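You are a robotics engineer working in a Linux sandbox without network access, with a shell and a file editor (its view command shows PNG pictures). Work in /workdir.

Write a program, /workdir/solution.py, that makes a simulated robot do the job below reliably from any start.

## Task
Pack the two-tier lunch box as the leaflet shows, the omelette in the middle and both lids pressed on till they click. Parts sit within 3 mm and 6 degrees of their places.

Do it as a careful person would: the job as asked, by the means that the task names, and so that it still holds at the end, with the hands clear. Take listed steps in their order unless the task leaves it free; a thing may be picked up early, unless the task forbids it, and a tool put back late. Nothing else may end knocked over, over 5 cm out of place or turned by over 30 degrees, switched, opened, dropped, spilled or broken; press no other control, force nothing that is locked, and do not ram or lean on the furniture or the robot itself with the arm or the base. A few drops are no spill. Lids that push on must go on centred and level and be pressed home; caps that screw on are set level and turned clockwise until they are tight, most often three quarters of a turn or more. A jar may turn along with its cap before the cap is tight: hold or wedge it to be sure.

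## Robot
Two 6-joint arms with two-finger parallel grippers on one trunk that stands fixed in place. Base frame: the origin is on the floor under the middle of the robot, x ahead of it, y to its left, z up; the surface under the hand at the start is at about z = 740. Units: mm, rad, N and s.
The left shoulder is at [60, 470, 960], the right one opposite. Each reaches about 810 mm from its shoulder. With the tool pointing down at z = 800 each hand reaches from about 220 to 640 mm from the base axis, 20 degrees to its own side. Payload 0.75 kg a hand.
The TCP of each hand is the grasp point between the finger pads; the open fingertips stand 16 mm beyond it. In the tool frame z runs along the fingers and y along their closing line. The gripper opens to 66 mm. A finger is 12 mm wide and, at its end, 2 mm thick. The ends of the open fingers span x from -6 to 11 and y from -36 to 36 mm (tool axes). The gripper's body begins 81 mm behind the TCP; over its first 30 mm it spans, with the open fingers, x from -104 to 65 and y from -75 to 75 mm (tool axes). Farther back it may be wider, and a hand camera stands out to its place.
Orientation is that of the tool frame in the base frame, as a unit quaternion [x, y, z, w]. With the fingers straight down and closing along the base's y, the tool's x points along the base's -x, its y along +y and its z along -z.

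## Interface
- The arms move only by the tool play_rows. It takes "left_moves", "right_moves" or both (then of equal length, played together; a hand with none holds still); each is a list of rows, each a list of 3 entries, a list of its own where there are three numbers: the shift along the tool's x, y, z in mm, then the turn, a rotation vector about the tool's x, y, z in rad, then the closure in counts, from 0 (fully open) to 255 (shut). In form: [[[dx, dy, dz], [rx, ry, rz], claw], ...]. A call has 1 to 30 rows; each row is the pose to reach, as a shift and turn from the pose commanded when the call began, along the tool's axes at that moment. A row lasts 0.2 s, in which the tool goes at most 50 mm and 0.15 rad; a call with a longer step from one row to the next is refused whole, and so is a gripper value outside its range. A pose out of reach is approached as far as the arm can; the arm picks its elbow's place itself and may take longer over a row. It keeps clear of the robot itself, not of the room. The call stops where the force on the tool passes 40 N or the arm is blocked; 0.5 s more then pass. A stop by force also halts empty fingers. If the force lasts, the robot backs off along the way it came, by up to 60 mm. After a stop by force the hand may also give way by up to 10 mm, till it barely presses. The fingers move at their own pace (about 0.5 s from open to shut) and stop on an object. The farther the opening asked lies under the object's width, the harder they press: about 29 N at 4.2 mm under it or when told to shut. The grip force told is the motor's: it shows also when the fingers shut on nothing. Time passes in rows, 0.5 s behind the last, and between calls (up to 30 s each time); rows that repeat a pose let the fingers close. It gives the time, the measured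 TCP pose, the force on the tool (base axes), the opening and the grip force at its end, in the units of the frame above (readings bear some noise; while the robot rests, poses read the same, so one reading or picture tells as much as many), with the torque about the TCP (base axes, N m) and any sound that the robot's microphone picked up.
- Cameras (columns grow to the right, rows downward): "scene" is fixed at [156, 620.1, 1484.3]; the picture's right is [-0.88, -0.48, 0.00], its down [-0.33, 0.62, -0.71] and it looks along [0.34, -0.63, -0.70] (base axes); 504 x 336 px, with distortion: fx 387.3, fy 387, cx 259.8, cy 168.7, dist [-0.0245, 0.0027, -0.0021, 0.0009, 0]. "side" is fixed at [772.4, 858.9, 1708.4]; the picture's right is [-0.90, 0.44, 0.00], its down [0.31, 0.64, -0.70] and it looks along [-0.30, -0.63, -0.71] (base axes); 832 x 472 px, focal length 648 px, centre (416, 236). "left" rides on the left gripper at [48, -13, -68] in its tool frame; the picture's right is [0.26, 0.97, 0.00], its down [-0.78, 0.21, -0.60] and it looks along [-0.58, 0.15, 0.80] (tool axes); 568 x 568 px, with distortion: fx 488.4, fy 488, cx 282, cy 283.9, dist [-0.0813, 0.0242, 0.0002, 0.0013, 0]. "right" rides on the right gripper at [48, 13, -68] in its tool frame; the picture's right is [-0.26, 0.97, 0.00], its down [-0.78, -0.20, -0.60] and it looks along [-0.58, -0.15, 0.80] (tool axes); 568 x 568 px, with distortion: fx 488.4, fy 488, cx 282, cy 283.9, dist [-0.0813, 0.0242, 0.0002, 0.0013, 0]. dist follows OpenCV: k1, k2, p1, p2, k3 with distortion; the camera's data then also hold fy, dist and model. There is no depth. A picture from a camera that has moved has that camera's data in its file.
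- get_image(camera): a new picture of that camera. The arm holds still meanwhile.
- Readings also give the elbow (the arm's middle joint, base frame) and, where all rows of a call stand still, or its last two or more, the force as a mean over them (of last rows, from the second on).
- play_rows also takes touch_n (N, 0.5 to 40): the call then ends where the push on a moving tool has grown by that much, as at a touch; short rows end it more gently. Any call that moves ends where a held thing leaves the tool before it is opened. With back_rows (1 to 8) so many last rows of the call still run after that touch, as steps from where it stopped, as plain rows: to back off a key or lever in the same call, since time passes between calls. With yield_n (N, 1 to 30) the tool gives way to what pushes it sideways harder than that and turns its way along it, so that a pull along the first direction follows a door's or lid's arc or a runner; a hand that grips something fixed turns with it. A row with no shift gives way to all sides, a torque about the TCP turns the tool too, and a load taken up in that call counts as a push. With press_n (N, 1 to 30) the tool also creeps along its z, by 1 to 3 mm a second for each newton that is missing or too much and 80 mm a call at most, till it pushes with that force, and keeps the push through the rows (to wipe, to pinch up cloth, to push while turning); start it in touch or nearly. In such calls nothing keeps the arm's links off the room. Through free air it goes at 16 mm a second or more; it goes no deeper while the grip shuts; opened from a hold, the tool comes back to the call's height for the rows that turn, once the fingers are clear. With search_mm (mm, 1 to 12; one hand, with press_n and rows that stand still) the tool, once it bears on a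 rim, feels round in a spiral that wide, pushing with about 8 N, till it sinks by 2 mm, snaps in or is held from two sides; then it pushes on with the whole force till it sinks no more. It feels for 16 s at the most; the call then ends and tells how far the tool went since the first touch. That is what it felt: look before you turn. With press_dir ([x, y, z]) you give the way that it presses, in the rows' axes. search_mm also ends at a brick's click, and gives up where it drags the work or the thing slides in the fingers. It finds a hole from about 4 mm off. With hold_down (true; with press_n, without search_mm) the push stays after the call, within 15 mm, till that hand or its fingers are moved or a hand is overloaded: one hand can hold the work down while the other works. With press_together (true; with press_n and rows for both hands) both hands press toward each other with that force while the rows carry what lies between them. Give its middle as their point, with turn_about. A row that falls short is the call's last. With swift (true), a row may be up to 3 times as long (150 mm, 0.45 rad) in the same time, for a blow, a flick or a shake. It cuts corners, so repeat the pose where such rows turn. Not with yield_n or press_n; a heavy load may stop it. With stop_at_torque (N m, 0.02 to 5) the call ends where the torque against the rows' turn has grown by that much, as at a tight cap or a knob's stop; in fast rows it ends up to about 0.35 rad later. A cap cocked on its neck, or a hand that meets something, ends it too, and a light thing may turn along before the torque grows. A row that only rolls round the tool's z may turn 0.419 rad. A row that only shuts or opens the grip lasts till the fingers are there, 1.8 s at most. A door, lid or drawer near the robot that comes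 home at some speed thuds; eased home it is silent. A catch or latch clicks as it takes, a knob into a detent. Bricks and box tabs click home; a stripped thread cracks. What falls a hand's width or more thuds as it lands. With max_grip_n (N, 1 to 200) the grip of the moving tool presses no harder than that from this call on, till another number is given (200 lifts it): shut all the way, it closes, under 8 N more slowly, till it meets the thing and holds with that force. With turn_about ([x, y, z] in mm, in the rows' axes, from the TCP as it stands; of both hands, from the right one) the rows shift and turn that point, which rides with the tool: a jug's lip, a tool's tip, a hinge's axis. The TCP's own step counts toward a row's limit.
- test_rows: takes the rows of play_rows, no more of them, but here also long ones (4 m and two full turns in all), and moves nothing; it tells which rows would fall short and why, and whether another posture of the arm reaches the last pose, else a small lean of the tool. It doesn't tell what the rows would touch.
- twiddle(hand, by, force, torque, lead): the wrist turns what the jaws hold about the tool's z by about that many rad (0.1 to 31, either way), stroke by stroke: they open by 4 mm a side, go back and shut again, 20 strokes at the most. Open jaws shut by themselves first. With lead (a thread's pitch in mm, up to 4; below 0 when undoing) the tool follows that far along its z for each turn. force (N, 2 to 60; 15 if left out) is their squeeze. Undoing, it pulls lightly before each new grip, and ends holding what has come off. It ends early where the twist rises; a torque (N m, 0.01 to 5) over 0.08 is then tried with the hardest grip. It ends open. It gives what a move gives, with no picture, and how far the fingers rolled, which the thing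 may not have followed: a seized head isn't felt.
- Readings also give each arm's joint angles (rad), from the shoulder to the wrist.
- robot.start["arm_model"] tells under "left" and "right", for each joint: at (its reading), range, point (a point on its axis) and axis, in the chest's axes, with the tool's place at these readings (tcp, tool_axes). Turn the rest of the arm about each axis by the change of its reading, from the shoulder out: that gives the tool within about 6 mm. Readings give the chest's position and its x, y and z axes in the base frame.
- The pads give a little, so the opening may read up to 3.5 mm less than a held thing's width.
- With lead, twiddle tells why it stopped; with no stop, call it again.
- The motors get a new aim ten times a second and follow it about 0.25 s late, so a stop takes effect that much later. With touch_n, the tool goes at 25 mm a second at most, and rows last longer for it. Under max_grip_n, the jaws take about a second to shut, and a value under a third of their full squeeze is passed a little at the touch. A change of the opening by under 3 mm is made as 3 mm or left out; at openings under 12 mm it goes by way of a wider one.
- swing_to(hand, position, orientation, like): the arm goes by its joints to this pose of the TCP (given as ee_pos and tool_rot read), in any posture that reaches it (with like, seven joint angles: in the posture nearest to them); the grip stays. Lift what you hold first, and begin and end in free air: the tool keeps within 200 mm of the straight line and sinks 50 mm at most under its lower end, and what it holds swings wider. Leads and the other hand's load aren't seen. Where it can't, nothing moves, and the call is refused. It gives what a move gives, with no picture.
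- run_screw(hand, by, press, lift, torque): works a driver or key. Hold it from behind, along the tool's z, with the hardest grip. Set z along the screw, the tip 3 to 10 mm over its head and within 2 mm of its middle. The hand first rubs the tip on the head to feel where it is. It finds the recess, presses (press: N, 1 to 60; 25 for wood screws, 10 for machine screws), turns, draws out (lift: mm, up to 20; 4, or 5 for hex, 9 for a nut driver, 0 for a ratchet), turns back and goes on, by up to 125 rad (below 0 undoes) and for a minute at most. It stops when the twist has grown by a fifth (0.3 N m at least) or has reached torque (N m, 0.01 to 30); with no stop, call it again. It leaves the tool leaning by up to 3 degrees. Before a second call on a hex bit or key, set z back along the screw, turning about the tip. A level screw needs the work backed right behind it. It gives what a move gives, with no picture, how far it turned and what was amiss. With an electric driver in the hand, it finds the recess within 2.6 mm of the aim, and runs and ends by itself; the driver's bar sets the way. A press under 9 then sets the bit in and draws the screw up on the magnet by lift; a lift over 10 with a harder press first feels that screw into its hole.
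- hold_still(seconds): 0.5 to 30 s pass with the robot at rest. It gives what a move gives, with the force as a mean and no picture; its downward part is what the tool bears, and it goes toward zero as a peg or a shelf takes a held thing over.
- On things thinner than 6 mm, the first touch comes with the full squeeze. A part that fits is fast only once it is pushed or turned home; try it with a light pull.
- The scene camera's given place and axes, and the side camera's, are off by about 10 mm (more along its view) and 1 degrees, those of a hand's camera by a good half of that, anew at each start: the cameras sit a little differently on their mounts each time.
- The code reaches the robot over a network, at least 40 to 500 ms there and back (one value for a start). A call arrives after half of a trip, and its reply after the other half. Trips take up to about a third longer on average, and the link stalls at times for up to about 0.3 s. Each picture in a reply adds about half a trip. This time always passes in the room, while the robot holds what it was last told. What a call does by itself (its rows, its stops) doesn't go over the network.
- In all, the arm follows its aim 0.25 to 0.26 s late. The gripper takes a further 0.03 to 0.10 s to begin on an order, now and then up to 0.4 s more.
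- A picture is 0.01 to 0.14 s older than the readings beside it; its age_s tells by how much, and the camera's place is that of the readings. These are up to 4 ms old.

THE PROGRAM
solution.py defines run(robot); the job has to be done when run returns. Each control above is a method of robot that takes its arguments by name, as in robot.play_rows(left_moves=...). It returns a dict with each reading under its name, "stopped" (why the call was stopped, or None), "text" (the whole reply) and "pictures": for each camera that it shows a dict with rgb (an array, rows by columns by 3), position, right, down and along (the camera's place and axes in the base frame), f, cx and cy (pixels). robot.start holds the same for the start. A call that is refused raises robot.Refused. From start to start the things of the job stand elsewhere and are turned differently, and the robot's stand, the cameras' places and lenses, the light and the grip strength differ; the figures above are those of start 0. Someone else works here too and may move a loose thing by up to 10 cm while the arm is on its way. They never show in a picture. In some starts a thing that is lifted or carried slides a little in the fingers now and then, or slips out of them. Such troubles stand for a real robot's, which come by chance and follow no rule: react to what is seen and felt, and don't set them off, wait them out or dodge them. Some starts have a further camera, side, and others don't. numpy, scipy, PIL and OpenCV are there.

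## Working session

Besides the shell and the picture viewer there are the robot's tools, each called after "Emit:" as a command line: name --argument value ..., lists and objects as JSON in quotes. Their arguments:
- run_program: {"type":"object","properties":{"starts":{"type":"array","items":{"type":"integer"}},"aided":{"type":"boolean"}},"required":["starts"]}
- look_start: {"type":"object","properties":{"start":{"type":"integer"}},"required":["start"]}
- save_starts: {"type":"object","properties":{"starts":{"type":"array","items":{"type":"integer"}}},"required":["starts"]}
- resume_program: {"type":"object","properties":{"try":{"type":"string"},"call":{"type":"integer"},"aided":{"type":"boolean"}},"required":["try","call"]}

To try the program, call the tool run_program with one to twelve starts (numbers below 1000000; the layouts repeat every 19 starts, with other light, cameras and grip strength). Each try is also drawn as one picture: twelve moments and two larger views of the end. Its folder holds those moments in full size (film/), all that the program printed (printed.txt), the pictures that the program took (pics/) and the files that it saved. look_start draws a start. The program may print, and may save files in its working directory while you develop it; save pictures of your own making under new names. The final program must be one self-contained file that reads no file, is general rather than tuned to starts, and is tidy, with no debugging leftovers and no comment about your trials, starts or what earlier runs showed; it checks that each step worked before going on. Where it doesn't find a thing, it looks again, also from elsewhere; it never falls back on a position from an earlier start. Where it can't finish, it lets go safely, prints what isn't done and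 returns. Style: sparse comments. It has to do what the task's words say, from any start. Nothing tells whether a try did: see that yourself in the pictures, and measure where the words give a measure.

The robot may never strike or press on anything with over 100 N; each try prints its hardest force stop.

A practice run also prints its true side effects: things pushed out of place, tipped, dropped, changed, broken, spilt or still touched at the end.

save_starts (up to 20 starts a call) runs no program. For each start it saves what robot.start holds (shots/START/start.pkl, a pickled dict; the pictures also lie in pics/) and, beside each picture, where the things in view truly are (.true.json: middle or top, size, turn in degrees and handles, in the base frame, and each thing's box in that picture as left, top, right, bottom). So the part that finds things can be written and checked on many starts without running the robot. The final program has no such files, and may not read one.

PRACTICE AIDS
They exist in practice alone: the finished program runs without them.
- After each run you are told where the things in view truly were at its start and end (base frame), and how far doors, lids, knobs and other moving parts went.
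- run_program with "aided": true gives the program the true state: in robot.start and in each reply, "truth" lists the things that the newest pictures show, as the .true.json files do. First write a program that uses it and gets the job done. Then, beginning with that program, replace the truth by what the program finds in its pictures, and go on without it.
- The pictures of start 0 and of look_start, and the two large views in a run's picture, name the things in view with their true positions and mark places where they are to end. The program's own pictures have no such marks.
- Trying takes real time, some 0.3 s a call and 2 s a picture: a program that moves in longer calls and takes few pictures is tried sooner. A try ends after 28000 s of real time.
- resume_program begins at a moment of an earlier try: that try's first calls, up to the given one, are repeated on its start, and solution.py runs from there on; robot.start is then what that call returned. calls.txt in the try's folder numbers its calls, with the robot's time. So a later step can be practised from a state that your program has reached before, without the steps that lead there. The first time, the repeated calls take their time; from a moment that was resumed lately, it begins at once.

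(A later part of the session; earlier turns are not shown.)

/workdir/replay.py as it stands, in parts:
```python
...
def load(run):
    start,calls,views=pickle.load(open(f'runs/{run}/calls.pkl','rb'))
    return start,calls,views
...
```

View /workdir/runs/024_start96/film.png

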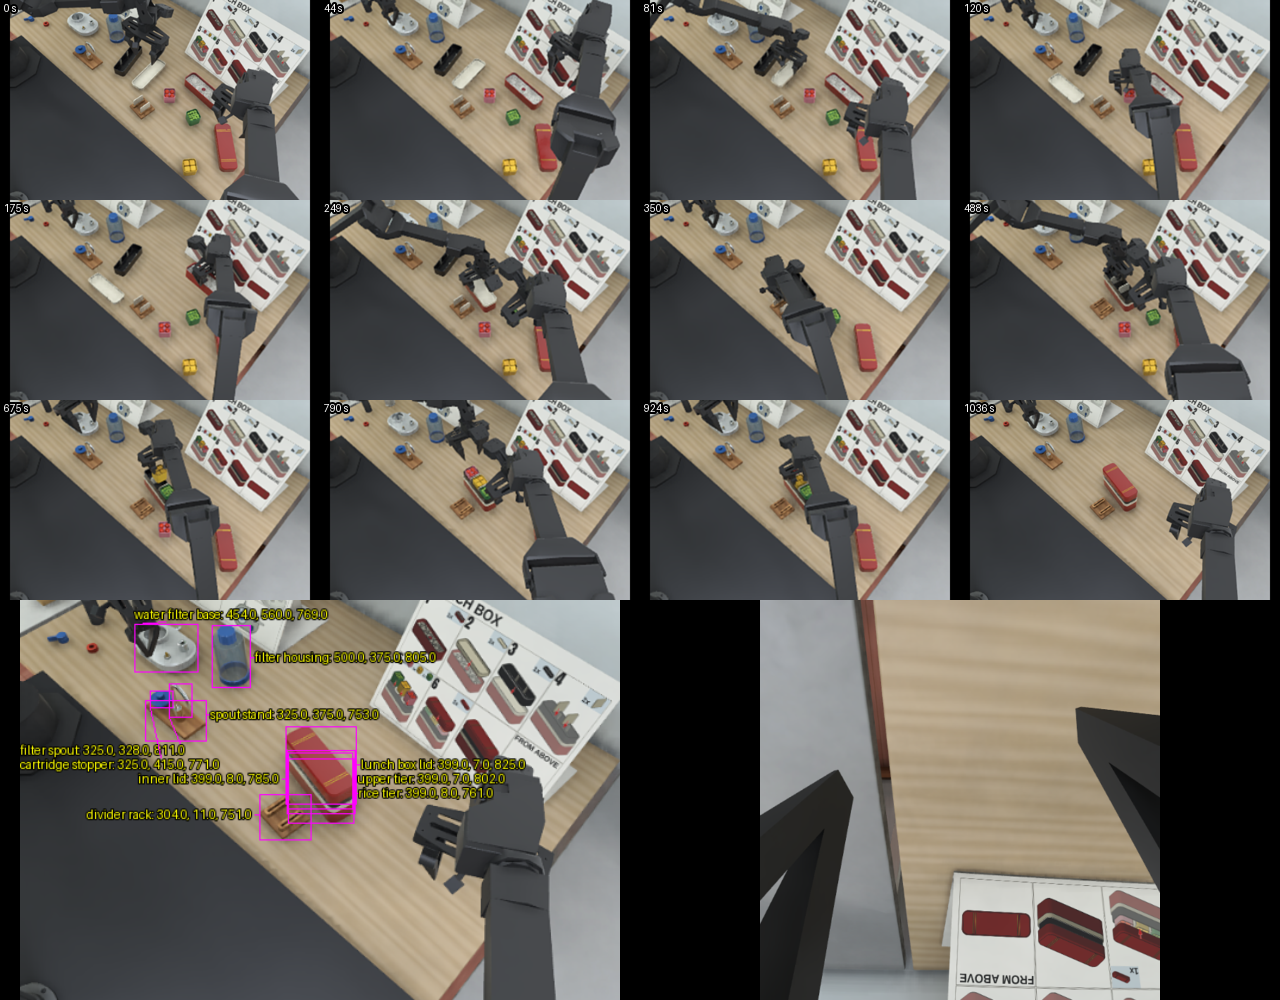

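View /workdir/runs/024_start94/film.png

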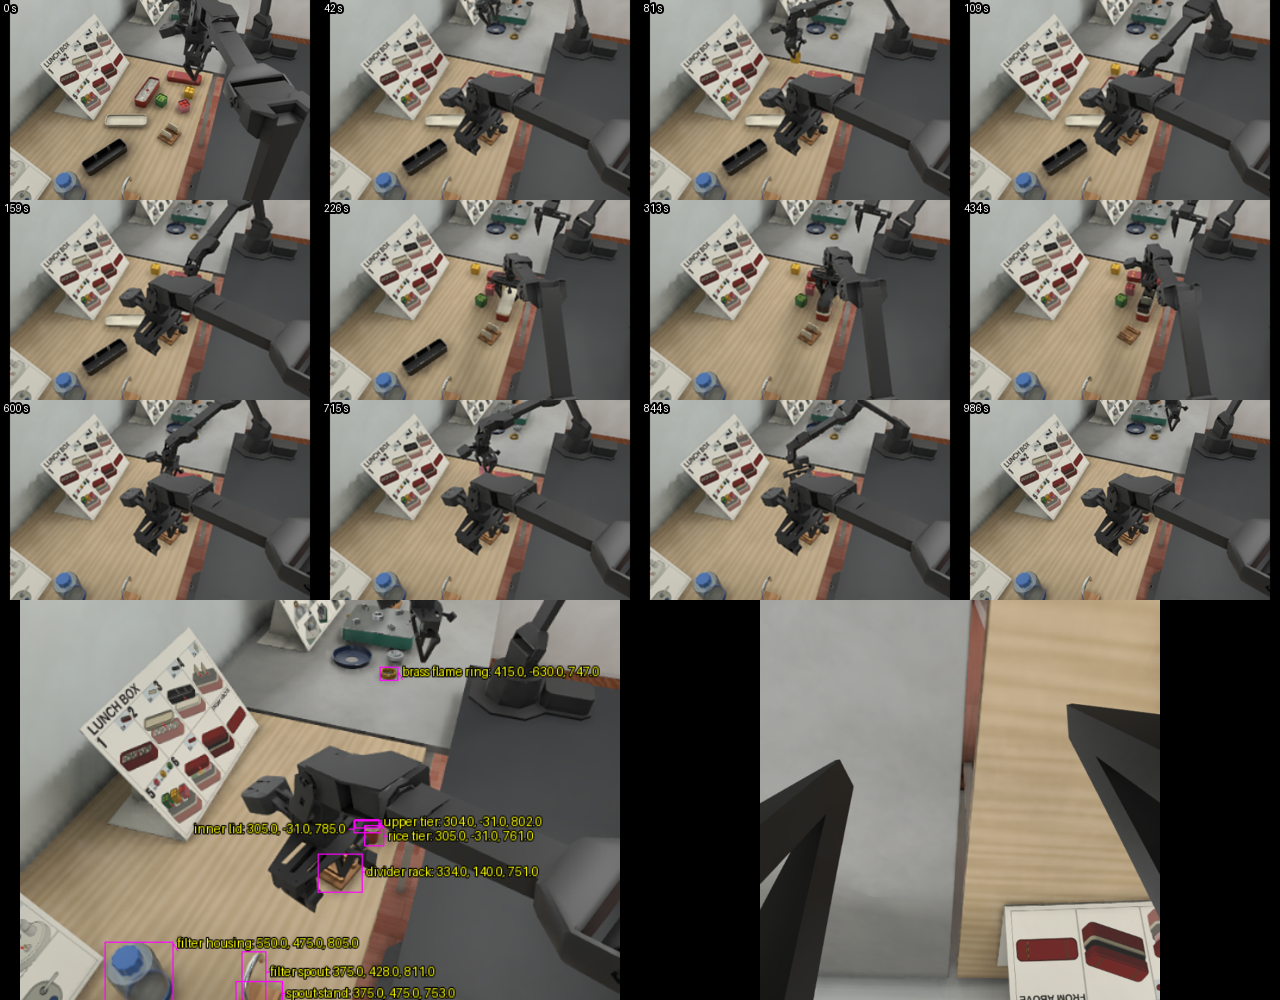

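Emit:
run_program --starts '[101,102,103,104,105,106,107,108,109]'

```text
start 101: the program ran to its end; ended at 742 s after 403 calls; force stops 0; side effects: none; picture: runs/025_start101/film.png
truly, at the start (base frame, mm): rice tier middle [583.0, -22.0, 761.0], turned -14.0 degrees; upper tier middle [533.0, 316.0, 756.0], turned 172.0 degrees; divider middle [317.0, 169.0, 770.0], turned -177.0 degrees; divider middle [319.0, 128.0, 770.0], turned -177.0 degrees; bean cup middle [300.0, -103.0, 761.0], turned -160.0 degrees; omelette cup middle [399.0, -30.0, 761.0], turned 22.0 degrees; tomato cup middle [608.0, -138.0, 761.0], turned -109.0 degrees; inner lid middle [530.0, 185.0, 749.0], turned -158.0 degrees; lunch box lid middle [520.0, -262.0, 754.0], turned 83.0 degrees; divider rack middle [318.0, 148.0, 751.0], turned -87.0 degrees; filter spout middle [375.0, 428.0, 811.0], turned -90.0 degrees
truly, at the end (base frame, mm): rice tier middle [304.0, -23.0, 761.0], turned -90.0 degrees; upper tier middle [304.0, -23.0, 802.0], turned 90.0 degrees; divider middle [304.0, 4.0, 811.0], turned 180.0 degrees; divider middle [304.0, -50.0, 811.0], turned 180.0 degrees; bean cup middle [304.0, -78.0, 811.0], turned -90.0 degrees; omelette cup middle [304.0, -24.0, 811.0], turned 90.0 degrees; tomato cup middle [305.0, 30.0, 811.0], turned 0.0 degrees; inner lid middle [304.0, -23.0, 785.0], turned 90.0 degrees; lunch box lid middle [304.0, -23.0, 825.0], turned 90.0 degrees; filter spout middle [375.0, 428.0, 811.0], turned -90.0 degrees; spout stand middle [375.0, 475.0, 753.0], turned -90.0 degrees; cartridge stopper middle [375.0, 515.0, 771.0], turned 90.0 degrees; divider rack middle [319.0, 148.0, 751.0], turned -87.0 degrees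; filter housing middle [550.0, 475.0, 805.0], turned 90.0 degrees; water filter base middle [504.0, 660.0, 769.0], turned -90.0 degrees
Trouble: the tomato isn't where it was.
The lunch box is packed.

start 102: the program ran to its end; ended at 629 s after 368 calls; force stops 0; side effects: none; picture: runs/025_start102/film.png
truly, at the start (base frame, mm): rice tier middle [500.0, 80.0, 761.0], turned 170.0 degrees; upper tier middle [571.0, 411.0, 756.0], turned -165.0 degrees; divider middle [306.0, 279.0, 770.0], turned 169.0 degrees; divider middle [298.0, 237.0, 770.0], turned 169.0 degrees; bean cup middle [403.0, -71.0, 761.0], turned 37.0 degrees; omelette cup middle [303.0, 95.0, 761.0], turned -167.0 degrees; tomato cup middle [511.0, -21.0, 761.0], turned -115.0 degrees; inner lid middle [488.0, 193.0, 749.0], turned -179.0 degrees; lunch box lid middle [475.0, -228.0, 754.0], turned -60.0 degrees; divider rack middle [302.0, 258.0, 751.0], turned -101.0 degrees; filter spout middle [375.0, 478.0, 811.0], turned -90.0 degrees; spout stand middle [375.0, 525.0, 753.0], turned -90.0 degrees; filter housing middle [550.0, 525.0, 805.0], turned 90.0 degrees; cartridge stopper middle [375.0, 565.0, 771.0], turned 90.0 degrees
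truly, at the end (base frame, mm): rice tier middle [362.0, 2.0, 761.0], turned 45.0 degrees; upper tier middle [362.0, 2.0, 802.0], turned 45.0 degrees; divider middle [343.0, -18.0, 811.0], turned 135.0 degrees; divider middle [381.0, 21.0, 811.0], turned 136.0 degrees; bean cup middle [324.0, -36.0, 811.0], turned -44.0 degrees; tomato cup middle [400.0, 39.0, 811.0], turned -134.0 degrees; inner lid middle [362.0, 2.0, 785.0], turned 45.0 degrees; lunch box lid middle [362.0, 2.0, 825.0], turned -135.0 degrees; filter spout middle [375.0, 478.0, 811.0], turned -90.0 degrees; divider rack middle [303.0, 255.0, 751.0], turned -101.0 degrees; spout stand middle [375.0, 525.0, 753.0], turned -90.0 degrees; cartridge stopper middle [375.0, 565.0, 771.0], turned 90.0 degrees; filter housing middle [550.0, 525.0, 805.0], turned 90.0 degrees; brass flame ring middle [415.0, -580.0, 747.0], turned 90.0 degrees; burner head middle [415.0, -675.0, 755.0], turned 90.0 degrees
Trouble: the left arm: stopped in row 4 (left hand): the held thing left the tool; the commanded pose is now the measured one.
The lunch box is packed.

start 103: the program ran to its end; ended at 1959 s after 830 calls; force stops 0; side effects: none; picture: runs/025_start103/film.png
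truly, at the start (base frame, mm): rice tier middle [505.0, -30.0, 761.0], turned 175.0 degrees; upper tier middle [423.0, 362.0, 756.0], turned -66.0 degrees; divider middle [385.0, 206.0, 770.0], turned 179.0 degrees; divider middle [384.0, 164.0, 770.0], turned 179.0 degrees; bean cup middle [305.0, -58.0, 761.0], turned 6.0 degrees; omelette cup middle [611.0, 70.0, 761.0], turned 142.0 degrees; tomato cup middle [366.0, 80.0, 761.0], turned 158.0 degrees; inner lid middle [499.0, 142.0, 749.0], turned 110.0 degrees; lunch box lid middle [499.0, -178.0, 754.0], turned -62.0 degrees; divider rack middle [385.0, 185.0, 751.0], turned -91.0 degrees
truly, at the end (base frame, mm): rice tier middle [360.0, 22.0, 761.0], turned 149.0 degrees; upper tier middle [360.0, 22.0, 802.0], turned -31.0 degrees; divider middle [384.0, 8.0, 811.0], turned 59.0 degrees; divider middle [337.0, 36.0, 811.0], turned 59.0 degrees; bean cup middle [406.0, -4.0, 811.0], turned 59.0 degrees; omelette cup middle [361.0, 21.0, 811.0], turned 149.0 degrees; tomato cup middle [314.0, 50.0, 811.0], turned 59.0 degrees; inner lid middle [360.0, 22.0, 785.0], turned 149.0 degrees; lunch box lid middle [415.0, -222.0, 754.0], turned -70.0 degrees; filter spout middle [375.0, 528.0, 811.0], turned -90.0 degrees; divider rack middle [384.0, 186.0, 751.0], turned -91.0 degrees; brass flame ring middle [415.0, -530.0, 747.0], turned 90.0 degrees; filter housing middle [550.0, 575.0, 805.0], turned 90.0 degrees; enamel drip dish middle [550.0, -585.0, 749.0], turned 90.0 degrees
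Trouble: the right arm: stopped in row 6 (right hand): the held thing left the tool; the commanded pose is now the measured one.
Trouble: can't find the lid.
Trouble: can't find the lid.
Trouble: can't find the lid.
Trouble: can't find the lid.
Trouble: can't find the lid.
Trouble: can't find the lid.
Trouble: can't find the lid.
Trouble: can't find the lid.
Not packed: lid.

start 104: the program ran to its end; ended at 599 s after 363 calls; force stops 0; side effects: none; picture: runs/025_start104/film.png
truly, at the start (base frame, mm): rice tier middle [556.0, 82.0, 761.0], turned 13.0 degrees; upper tier middle [557.0, 358.0, 756.0], turned -165.0 degrees; divider middle [334.0, 248.0, 770.0], turned -152.0 degrees; divider middle [354.0, 211.0, 770.0], turned -152.0 degrees; bean cup middle [495.0, -69.0, 761.0], turned -81.0 degrees; omelette cup middle [508.0, -212.0, 761.0], turned 81.0 degrees; tomato cup middle [353.0, -170.0, 761.0], turned 14.0 degrees; inner lid middle [346.0, 104.0, 749.0], turned 0.0 degrees; lunch box lid middle [425.0, -218.0, 754.0], turned -90.0 degrees; divider rack middle [344.0, 230.0, 751.0], turned -62.0 degrees; filter spout middle [375.0, 428.0, 811.0], turned -90.0 degrees
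truly, at the end (base frame, mm): rice tier middle [363.0, -3.0, 761.0], turned 1.0 degrees; upper tier middle [364.0, -3.0, 802.0], turned -179.0 degrees; divider middle [337.0, -4.0, 811.0], turned 91.0 degrees; divider middle [391.0, -3.0, 811.0], turned 91.0 degrees; bean cup middle [417.0, -2.0, 811.0], turned -89.0 degrees; omelette cup middle [365.0, -2.0, 811.0], turned 91.0 degrees; inner lid middle [363.0, -3.0, 785.0], turned 1.0 degrees; lunch box lid middle [364.0, -3.0, 825.0], turned -179.0 degrees; filter spout middle [375.0, 428.0, 811.0], turned -90.0 degrees; divider rack middle [343.0, 230.0, 751.0], turned -61.0 degrees; spout stand middle [375.0, 475.0, 753.0], turned -90.0 degrees; cartridge stopper middle [375.0, 515.0, 771.0], turned 90.0 degrees; filter housing middle [550.0, 475.0, 805.0], turned 90.0 degrees; brass flame ring middle [415.0, -630.0, 747.0], turned 90.0 degrees; water filter base middle [504.0, 660.0, 769.0], turned -90.0 degrees
The lunch box is packed.

start 105: the program ran to its end; ended at 682 s after 379 calls; force stops 0; side effects: none; picture: runs/025_start105/film.png
truly, at the start (base frame, mm): rice tier middle [485.0, -149.0, 761.0], turned -110.0 degrees; upper tier middle [440.0, 223.0, 756.0], turned 1.0 degrees; divider middle [307.0, 161.0, 770.0], turned -176.0 degrees; divider middle [311.0, 119.0, 770.0], turned -176.0 degrees; bean cup middle [308.0, 36.0, 761.0], turned -33.0 degrees; omelette cup middle [456.0, 66.0, 761.0], turned -123.0 degrees; tomato cup middle [316.0, -131.0, 761.0], turned 21.0 degrees; inner lid middle [558.0, 61.0, 749.0], turned 77.0 degrees; lunch box lid middle [546.0, -310.0, 754.0], turned 170.0 degrees; divider rack middle [309.0, 140.0, 751.0], turned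 -86.0 degrees; filter spout middle [375.0, 378.0, 811.0], turned -90.0 degrees; leaflet middle [752.0, -23.0, 873.0], turned -94.0 degrees; spout stand middle [375.0, 425.0, 753.0], turned -90.0 degrees; filter housing middle [550.0, 425.0, 805.0], turned 90.0 degrees
truly, at the end (base frame, mm): rice tier middle [357.0, -12.0, 761.0], turned 164.0 degrees; upper tier middle [357.0, -11.0, 802.0], turned -16.0 degrees; divider middle [383.0, -19.0, 811.0], turned 74.0 degrees; divider middle [332.0, -4.0, 811.0], turned 74.0 degrees; bean cup middle [409.0, -25.0, 811.0], turned -106.0 degrees; omelette cup middle [357.0, -11.0, 811.0], turned -106.0 degrees; tomato cup middle [306.0, 4.0, 811.0], turned -16.0 degrees; inner lid middle [357.0, -12.0, 785.0], turned -16.0 degrees; lunch box lid middle [357.0, -11.0, 825.0], turned 164.0 degrees; filter spout middle [375.0, 378.0, 811.0], turned -90.0 degrees; spout stand middle [375.0, 425.0, 753.0], turned -90.0 degrees; divider rack middle [309.0, 142.0, 751.0], turned -85.0 degrees; filter housing middle [550.0, 425.0, 805.0], turned 90.0 degrees; brass flame ring middle [415.0, -680.0, 747.0], turned 90.0 degrees
The lunch box is packed.

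start 106: the program ran to its end; ended at 1334 s after 650 calls; force stops 0; side effects: none; picture: runs/025_start106/film.png
truly, at the start (base frame, mm): rice tier middle [465.0, -165.0, 761.0], turned 89.0 degrees; upper tier middle [562.0, 225.0, 756.0], turned -60.0 degrees; divider middle [387.0, 182.0, 770.0], turned 177.0 degrees; divider middle [385.0, 140.0, 770.0], turned 177.0 degrees; bean cup middle [337.0, -120.0, 761.0], turned -143.0 degrees; omelette cup middle [602.0, -99.0, 761.0], turned 0.0 degrees; tomato cup middle [518.0, -316.0, 761.0], turned 175.0 degrees; inner lid middle [437.0, 21.0, 749.0], turned -175.0 degrees; lunch box lid middle [354.0, -335.0, 754.0], turned 176.0 degrees; divider rack middle [386.0, 161.0, 751.0], turned -93.0 degrees; filter spout middle [375.0, 328.0, 811.0], turned -90.0 degrees
truly, at the end (base frame, mm): rice tier middle [375.0, -3.0, 761.0], turned 90.0 degrees; upper tier middle [375.0, -3.0, 802.0], turned -91.0 degrees; divider middle [376.0, 24.0, 811.0], turned 179.0 degrees; divider middle [375.0, -30.0, 811.0], turned 179.0 degrees; bean cup middle [375.0, -57.0, 811.0], turned -91.0 degrees; omelette cup middle [375.0, -3.0, 811.0], turned -1.0 degrees; tomato cup middle [376.0, 50.0, 811.0], turned -91.0 degrees; inner lid middle [375.0, -3.0, 785.0], turned 89.0 degrees; lunch box lid middle [375.0, -3.0, 825.0], turned -91.0 degrees; filter spout middle [375.0, 328.0, 811.0], turned -90.0 degrees; cartridge stopper middle [375.0, 415.0, 771.0], turned 90.0 degrees; spout stand middle [375.0, 375.0, 753.0], turned -90.0 degrees; filter housing middle [550.0, 375.0, 805.0], turned 90.0 degrees; divider rack middle [386.0, 163.0, 751.0], turned -93.0 degrees
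Trouble: the right arm: stopped in row 11 (right hand): the held thing left the tool; the commanded pose is now the measured one.
Trouble: something is in the way of the omelette.
Trouble: the right arm: stopped in row 5 (right hand): the held thing left the tool; the commanded pose is now the measured one.
The lunch box is packed.

start 107: the program ran to its end; ended at 688 s after 362 calls; force stops 0; side effects: none; picture: runs/025_start107/film.png
truly, at the start (base frame, mm): rice tier middle [466.0, 11.0, 761.0], turned -63.0 degrees; upper tier middle [553.0, 248.0, 756.0], turned 1.0 degrees; divider middle [389.0, 285.0, 770.0], turned 163.0 degrees; divider middle [376.0, 244.0, 770.0], turned 163.0 degrees; bean cup middle [354.0, -222.0, 761.0], turned -98.0 degrees; omelette cup middle [422.0, -195.0, 761.0], turned 71.0 degrees; tomato cup middle [319.0, -85.0, 761.0], turned -177.0 degrees; inner lid middle [492.0, 155.0, 749.0], turned -177.0 degrees; lunch box lid middle [597.0, -178.0, 754.0], turned 76.0 degrees; divider rack middle [383.0, 265.0, 751.0], turned -107.0 degrees; filter spout middle [375.0, 428.0, 811.0], turned -90.0 degrees; spout stand middle [375.0, 475.0, 753.0], turned -90.0 degrees; filter housing middle [550.0, 475.0, 805.0], turned 90.0 degrees
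truly, at the end (base frame, mm): rice tier middle [370.0, 1.0, 761.0], turned -29.0 degrees; upper tier middle [370.0, 1.0, 802.0], turned -29.0 degrees; divider middle [347.0, 14.0, 811.0], turned 61.0 degrees; divider middle [394.0, -13.0, 811.0], turned 61.0 degrees; bean cup middle [417.0, -25.0, 811.0], turned -119.0 degrees; omelette cup middle [371.0, 1.0, 811.0], turned -29.0 degrees; tomato cup middle [324.0, 27.0, 811.0], turned -119.0 degrees; inner lid middle [370.0, 1.0, 785.0], turned 151.0 degrees; lunch box lid middle [370.0, 1.0, 825.0], turned 151.0 degrees; filter spout middle [375.0, 428.0, 811.0], turned -90.0 degrees; divider rack middle [382.0, 264.0, 751.0], turned -107.0 degrees; spout stand middle [375.0, 475.0, 753.0], turned -90.0 degrees; cartridge stopper middle [375.0, 515.0, 771.0], turned 90.0 degrees; filter housing middle [550.0, 475.0, 805.0], turned 90.0 degrees; brass flame ring middle [415.0, -630.0, 747.0], turned 90.0 degrees; water filter base middle [504.0, 660.0, 769.0], turned -90.0 degrees
Trouble: the upper isn't where it was.
The lunch box is packed.

start 108: the program ran to its end; ended at 669 s after 399 calls; force stops 0; side effects: none; picture: runs/025_start108/film.png
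truly, at the start (base frame, mm): rice tier middle [480.0, 143.0, 761.0], turned 178.0 degrees; upper tier middle [470.0, 390.0, 756.0], turned -96.0 degrees; divider middle [293.0, 224.0, 770.0], turned -159.0 degrees; divider middle [308.0, 184.0, 770.0], turned -159.0 degrees; bean cup middle [339.0, 64.0, 761.0], turned -119.0 degrees; omelette cup middle [295.0, -54.0, 761.0], turned 134.0 degrees; tomato cup middle [331.0, -134.0, 761.0], turned -137.0 degrees; inner lid middle [571.0, 223.0, 749.0], turned -177.0 degrees; lunch box lid middle [552.0, -15.0, 754.0], turned -133.0 degrees; divider rack middle [301.0, 204.0, 751.0], turned -69.0 degrees; filter spout middle [375.0, 528.0, 811.0], turned -90.0 degrees; spout stand middle [375.0, 575.0, 753.0], turned -90.0 degrees
truly, at the end (base frame, mm): rice tier middle [359.0, 16.0, 761.0], turned 150.0 degrees; upper tier middle [359.0, 16.0, 802.0], turned -30.0 degrees; divider middle [335.0, 29.0, 811.0], turned 60.0 degrees; divider middle [382.0, 2.0, 811.0], turned -120.0 degrees; bean cup middle [312.0, 43.0, 811.0], turned -30.0 degrees; omelette cup middle [359.0, 16.0, 811.0], turned 60.0 degrees; tomato cup middle [405.0, -11.0, 811.0], turned 150.0 degrees; inner lid middle [359.0, 16.0, 785.0], turned 150.0 degrees; lunch box lid middle [359.0, 16.0, 825.0], turned 150.0 degrees; filter spout middle [375.0, 528.0, 811.0], turned -90.0 degrees; divider rack middle [299.0, 207.0, 751.0], turned -69.0 degrees; brass flame ring middle [415.0, -530.0, 747.0], turned 90.0 degrees; spout stand middle [375.0, 575.0, 753.0], turned -90.0 degrees; cartridge stopper middle [375.0, 615.0, 771.0], turned 90.0 degrees; filter housing middle [550.0, 575.0, 805.0], turned 90.0 degrees; enamel drip dish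 middle [550.0, -585.0, 749.0], turned 90.0 degrees
The lunch box is packed.

start 109: the program ran to its end; ended at 637 s after 369 calls; force stops 0; side effects: none; picture: runs/025_start109/film.png
truly, at the start (base frame, mm): rice tier middle [361.0, 74.0, 761.0], turned -153.0 degrees; upper tier middle [524.0, 98.0, 756.0], turned 93.0 degrees; divider middle [300.0, 368.0, 770.0], turned 176.0 degrees; divider middle [297.0, 326.0, 770.0], turned 176.0 degrees; bean cup middle [486.0, -146.0, 761.0], turned -126.0 degrees; omelette cup middle [343.0, 231.0, 761.0], turned 50.0 degrees; tomato cup middle [346.0, -155.0, 761.0], turned -9.0 degrees; inner lid middle [487.0, 290.0, 749.0], turned -14.0 degrees; lunch box lid middle [501.0, -48.0, 754.0], turned 177.0 degrees; divider rack middle [298.0, 347.0, 751.0], turned -94.0 degrees; leaflet middle [722.0, 111.0, 873.0], turned -96.0 degrees; filter spout middle [325.0, 528.0, 811.0], turned -90.0 degrees
truly, at the end (base frame, mm): rice tier middle [273.0, 0.0, 761.0], turned 90.0 degrees; upper tier middle [273.0, 0.0, 802.0], turned 90.0 degrees; divider middle [273.0, 27.0, 811.0], turned 180.0 degrees; divider middle [273.0, -27.0, 811.0], turned 180.0 degrees; bean cup middle [273.0, -53.0, 811.0], turned -90.0 degrees; omelette cup middle [273.0, 0.0, 811.0], turned 0.0 degrees; tomato cup middle [274.0, 54.0, 811.0], turned 0.0 degrees; inner lid middle [273.0, 0.0, 785.0], turned -90.0 degrees; lunch box lid middle [273.0, 0.0, 825.0], turned 90.0 degrees; divider rack middle [299.0, 348.0, 751.0], turned -92.0 degrees; filter spout middle [325.0, 528.0, 811.0], turned -90.0 degrees; brass flame ring middle [365.0, -530.0, 747.0], turned 90.0 degrees; spout stand middle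 [325.0, 575.0, 753.0], turned -90.0 degrees; cartridge stopper middle [325.0, 615.0, 771.0], turned 90.0 degrees; filter housing middle [500.0, 575.0, 805.0], turned 90.0 degrees; burner head middle [365.0, -625.0, 755.0], turned 90.0 degrees
Trouble: the omelette isn't where it was.
The lunch box is packed.
```

View /workdir/runs/025_start103/film.png

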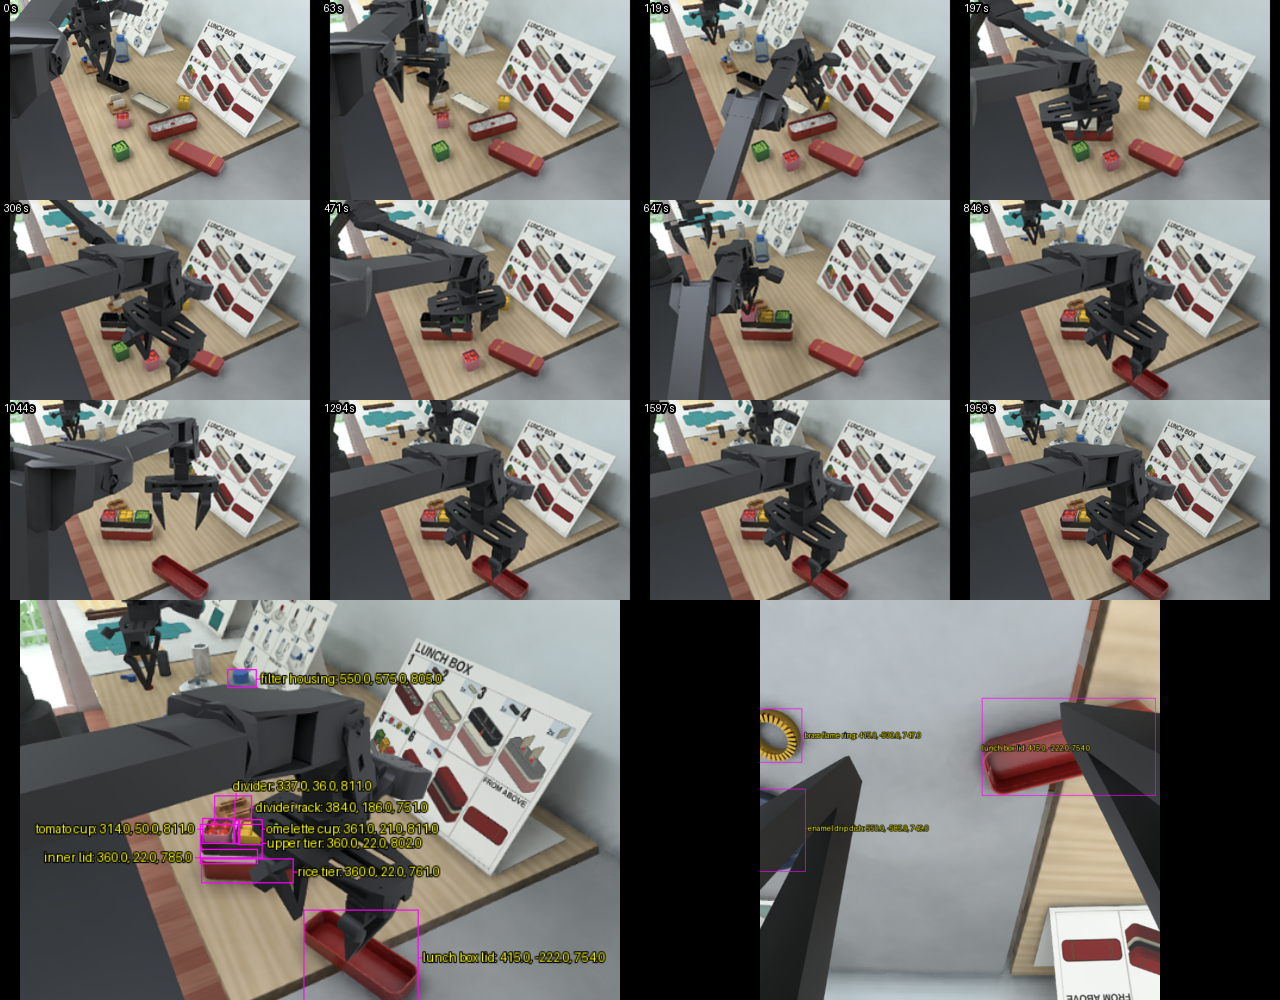

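```bash
cd /workdir; ls runs/025_start103/pics | wc -l; ls runs/025_start103/pics | sed -n '1,400p' | grep png | tr '\n' ' ' | cut -c1-3000; cat runs/025_start103/printed.txt | head -3; ls runs/025_start103/film
```

```text
582
000_left.png 000_right.png 000_scene.png 000_side.png 006_left.png 009_left.png 012_left.png 015_left.png 019_right.png 022_right.png 025_right.png 028_right.png 031_right.png 033_right.png 046_right.png 051_right.png 061_right.png 064_right.png 066_right.png 075_right.png 079_right.png 089_right.png 094_left.png 096_left.png 105_left.png 111_left.png 112_right.png 114_left.png 115_right.png 123_left.png 124_right.png 128_left.png 133_left.png 134_right.png 139_left.png 141_left.png 148_left.png 152_left.png 153_right.png 156_left.png 157_right.png 169_left.png 170_right.png 174_left.png 175_right.png 180_left.png 182_left.png 190_left.png 194_left.png 195_right.png 198_left.png 199_right.png 207_left.png 208_right.png 213_left.png 214_right.png 219_left.png 221_left.png 229_left.png 235_left.png 236_right.png 238_left.png 239_right.png 250_left.png 251_right.png 255_left.png 256_right.png 261_left.png 263_left.png 274_left.png 278_left.png 279_right.png 282_left.png 283_right.png 291_left.png 292_right.png 296_left.png 297_right.png 301_left.png 303_left.png 312_left.png 316_left.png 324_left.png 328_left.png 330_left.png 335_left.png 340_left.png 341_right.png 346_left.png 347_right.png 357_left.png 358_right.png 365_left.png 366_right.png 370_right.png 372_right.png 381_right.png 385_right.png 386_left.png 389_right.png 390_left.png 400_right.png 401_left.png 403_right.png 404_left.png 408_right.png 409_left.png 417_right.png 418_left.png 427_left.png 428_right.png 431_right.png 435_right.png 437_right.png 443_right.png 450_right.png 452_right.png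 454_right.png 459_left.png 462_left.png 465_left.png 468_left.png 471_left.png 473_left.png 475_left.png 478_right.png 480_right.png 482_right.png 484_right.png 487_left.png 489_left.png 491_left.png 493_left.png 497_right.png 499_right.png 501_right.png 503_right.png 508_right.png 510_right.png 512_right.png 516_left.png 519_left.png 522_left.png 526_left.png 528_left.png 530_left.png 532_left.png 535_right.png 537_right.png 539_right.png 541_right.png 544_left.png 546_left.png 548_left.png 550_left.png 554_right.png 556_right.png 558_right.png 560_right.png 564_right.png 567_right.png 569_right.png 573_left.png 576_left.png 579_left.png 582_left.png 585_left.png 587_left.png 589_left.png 592_right.png 594_right.png 596_right.png 598_right.png 601_left.png 603_left.png 605_left.png 607_left.png 610_right.png 612_right.png 614_right.png 616_right.png 621_right.png 623_right.png 625_right.png 629_left.png 632_left.png 636_left.png 639_left.png 641_left.png 643_left.png 645_left.png 648_right.png 650_right.png 652_right.png 654_right.png 657_left.png 659_left.png 662_left.png 664_left.png 667_right.png 
Trouble: the right arm: stopped in row 6 (right hand): the held thing left the tool; the commanded pose is now the measured one.
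Trouble: can't find the lid.
Trouble: can't find the lid.
00_0s.png
01_63s.png
02_119s.png
03_197s.png
04_306s.png
05_471s.png
06_647s.png
07_846s.png
08_1044s.png
09_1294s.png
10_1597s.png
11_1959s.png
```

```bash
cd /workdir && export OMP_NUM_THREADS=1 OPENBLAS_NUM_THREADS=1; cat t_slips.py | head -40; cat src/chaos.py; python t_slips.py 2>&1 | cut -c1-170 | tail -45
```

```text
import glob,re,collections
C=collections.Counter(); n=0; per=collections.Counter(); rows=[]
for f in sorted(glob.glob('runs/*/log.txt')):
    L=open(f).read().split('\n')
    if not any('fetch' in l for l in L): continue
    n+=1; cur=None; k=0
    for i,l in enumerate(L):
        m=re.search(r'\] (?:fetch|aside) (\w+)',l)
        if m: cur=m[1]; t0=i
        if 'TROUBLE' in l and ('left the tool' in l or 'slipped out' in l or "can't be seen in the hand" in l):
            k+=1; C[cur]+=1
            held=sum('in hand' in x for x in L[t0:i])
            nxt=[x for x in L[i:i+400] if ' hunt ' in x or ' new ' in x][:1]
            rows.append((f[5:-8],cur,held,re.search(r'row \d+|slipped|seen',l)[0],'hunt' if nxt and 'hunt' in nxt[0] else ''))
    per[k]+=1
print(n,C,per)
print(collections.Counter((r[2],r[4]) for r in rows))
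for r in rows:
    if r[4] or 'div' in r[1] or r[2]!=1: print(r)


CH=SimpleNamespace(rng=None,done={},p=0.7,kinds=('inner','upper','lid')+CUPS,total=0,most=5)
_travel,_send=Arm.travel,Arm.send
def travel(s,T,floor):
    if CH.rng is None: CH.rng=np.random.default_rng(int(abs(s.robot.start['left_ee_pos'][0])*10+abs(s.robot.start['right_ee_pos'][1])*1000))
    s.drop=None
    if s.held and s.held.kind in CH.kinds and s.held.name not in CH.done and CH.total<CH.most and T[2,3]>800:
        CH.done[s.held.name]=1
        if CH.rng.random()<(0.9 if s.held.kind in CUPS else 0.6): s.drop=CH.rng.uniform(.45,1); CH.total+=1
    _travel(s,T,floor)
def send(s,targets,**o):
    if getattr(s,'drop',None) and np.linalg.norm((targets[-1]-targets[0])[:2,3])>40:
        k=min(max(int(len(targets)*s.drop)-2,1),24); s.drop=None; t=targets[:k+2]; t=t+[t[-1]]*3
        steps=[untwist(inv(s.command)@T) for T in t]
        s.note(s.robot.play_rows(**{s.side+'_moves':[[d[:3].tolist(),d[3:].tolist(),s.claw if i<k else 0.0] for i,d in enumerate(steps)]}),t[-1])
        s.claw=0.0; s.line(raised(s.at(),30)); s.grip(0); s.adrift=True
        log('CHAOS',s.held.name,fmt(s.held.at()))
        raise Trouble('dropped on purpose')
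    _send(s,targets,**o)
Arm.travel,Arm.send=travel,send
_push=Packer.push
def push(s,arm,body,T,limit):
    if not arm.held or CH.rng.random()<0.4: _push(s,arm,body,T,limit)
Packer.push=push
100 Counter({'divider1': 10, 'bean': 8, 'inner': 7, 'tomato': 6, 'upper': 5, 'lid': 4, 'omelette': 4, 'divider2': 1}) Counter({0: 74, 1: 15, 3: 6, 2: 4, 4: 1})
Counter({(1, ''): 21, (4, ''): 11, (0, ''): 5, (1, 'hunt'): 4, (3, ''): 2, (2, ''): 1, (7, ''): 1})
('010_start44', 'inner', 0, 'row 15', '')
('012_start56', 'bean', 2, 'row 6', '')
('012_start56', 'tomato', 0, 'row 12', '')
('012_start56', 'tomato', 0, 'slipped', '')
('012_start59', 'inner', 3, 'row 6', '')
('013_start63', 'divider1', 4, 'seen', '')
('013_start63', 'divider2', 4, 'seen', '')
('013_start65', 'divider1', 4, 'seen', '')
('013_start67', 'divider1', 4, 'seen', '')
('013_start67', 'divider1', 4, 'seen', '')
('013_start67', 'divider1', 7, 'seen', '')
('013_start68', 'divider1', 4, 'seen', '')
('013_start70', 'divider1', 4, 'seen', '')
('013_start70', 'divider1', 4, 'seen', '')
('013_start70', 'divider1', 4, 'seen', '')
('013_start70', 'divider1', 4, 'seen', '')
('015_start5', 'bean', 1, 'row 4', 'hunt')
('016_start4', 'bean', 1, 'row 10', 'hunt')
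('016_start4', 'bean', 3, 'row 1', '')
('017_start80', 'tomato', 4, 'row 8', '')
('018_start77', 'tomato', 0, 'row 12', '')
('018_start79', 'bean', 1, 'row 5', 'hunt')
('018_start87', 'upper', 0, 'row 12', '')
('021_start17', 'bean', 1, 'row 6', 'hunt')
```

```bash
cd /workdir && python - <<'E'
import cv2,numpy as np
ims=[cv2.imread(f'runs/025_start103/pics/{n}.png') for n in ('437_right','443_right','450_right','452_right','454_right','462_left')]
cv2.imwrite('v/rev.png',np.vstack([np.hstack(ims[:3]),np.hstack(ims[3:])]))
E
sed -n 436,452p runs/025_start103/calls.txt | tr '\n' ';'; python - <<'E'
import json
print(json.load(open('/workdir/runs/025_start103/pics/450_right.json')))
E
```

```text
436 833.1 s play_rows;437 833.3 s get_image;438 836.8 s play_rows;439 837.0 s get_image;440 839.7 s play_rows;441 840.0 s get_image;442 841.9 s play_rows;443 842.1 s get_image;444 846.1 s play_rows;445 848.9 s play_rows;446 849.1 s get_image;447 853.3 s play_rows;448 853.5 s get_image;449 856.7 s play_rows;450 856.9 s get_image;451 859.7 s play_rows;452 859.9 s get_image;{'position': [400.7, -172.2, 1063.8], 'right': [-0.0508, 0.9987, 0.0087], 'down': [0.9369, 0.0446, 0.3467], 'along': [0.3459, 0.0257, -0.9379], 'f': 488.4, 'cx': 282.0, 'cy': 283.9, 'fy': 488.0, 'dist': [-0.0813, 0.0242, 0.0002, 0.0013, 0], 'model': 'radial', 'age_s': 0.044}
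```

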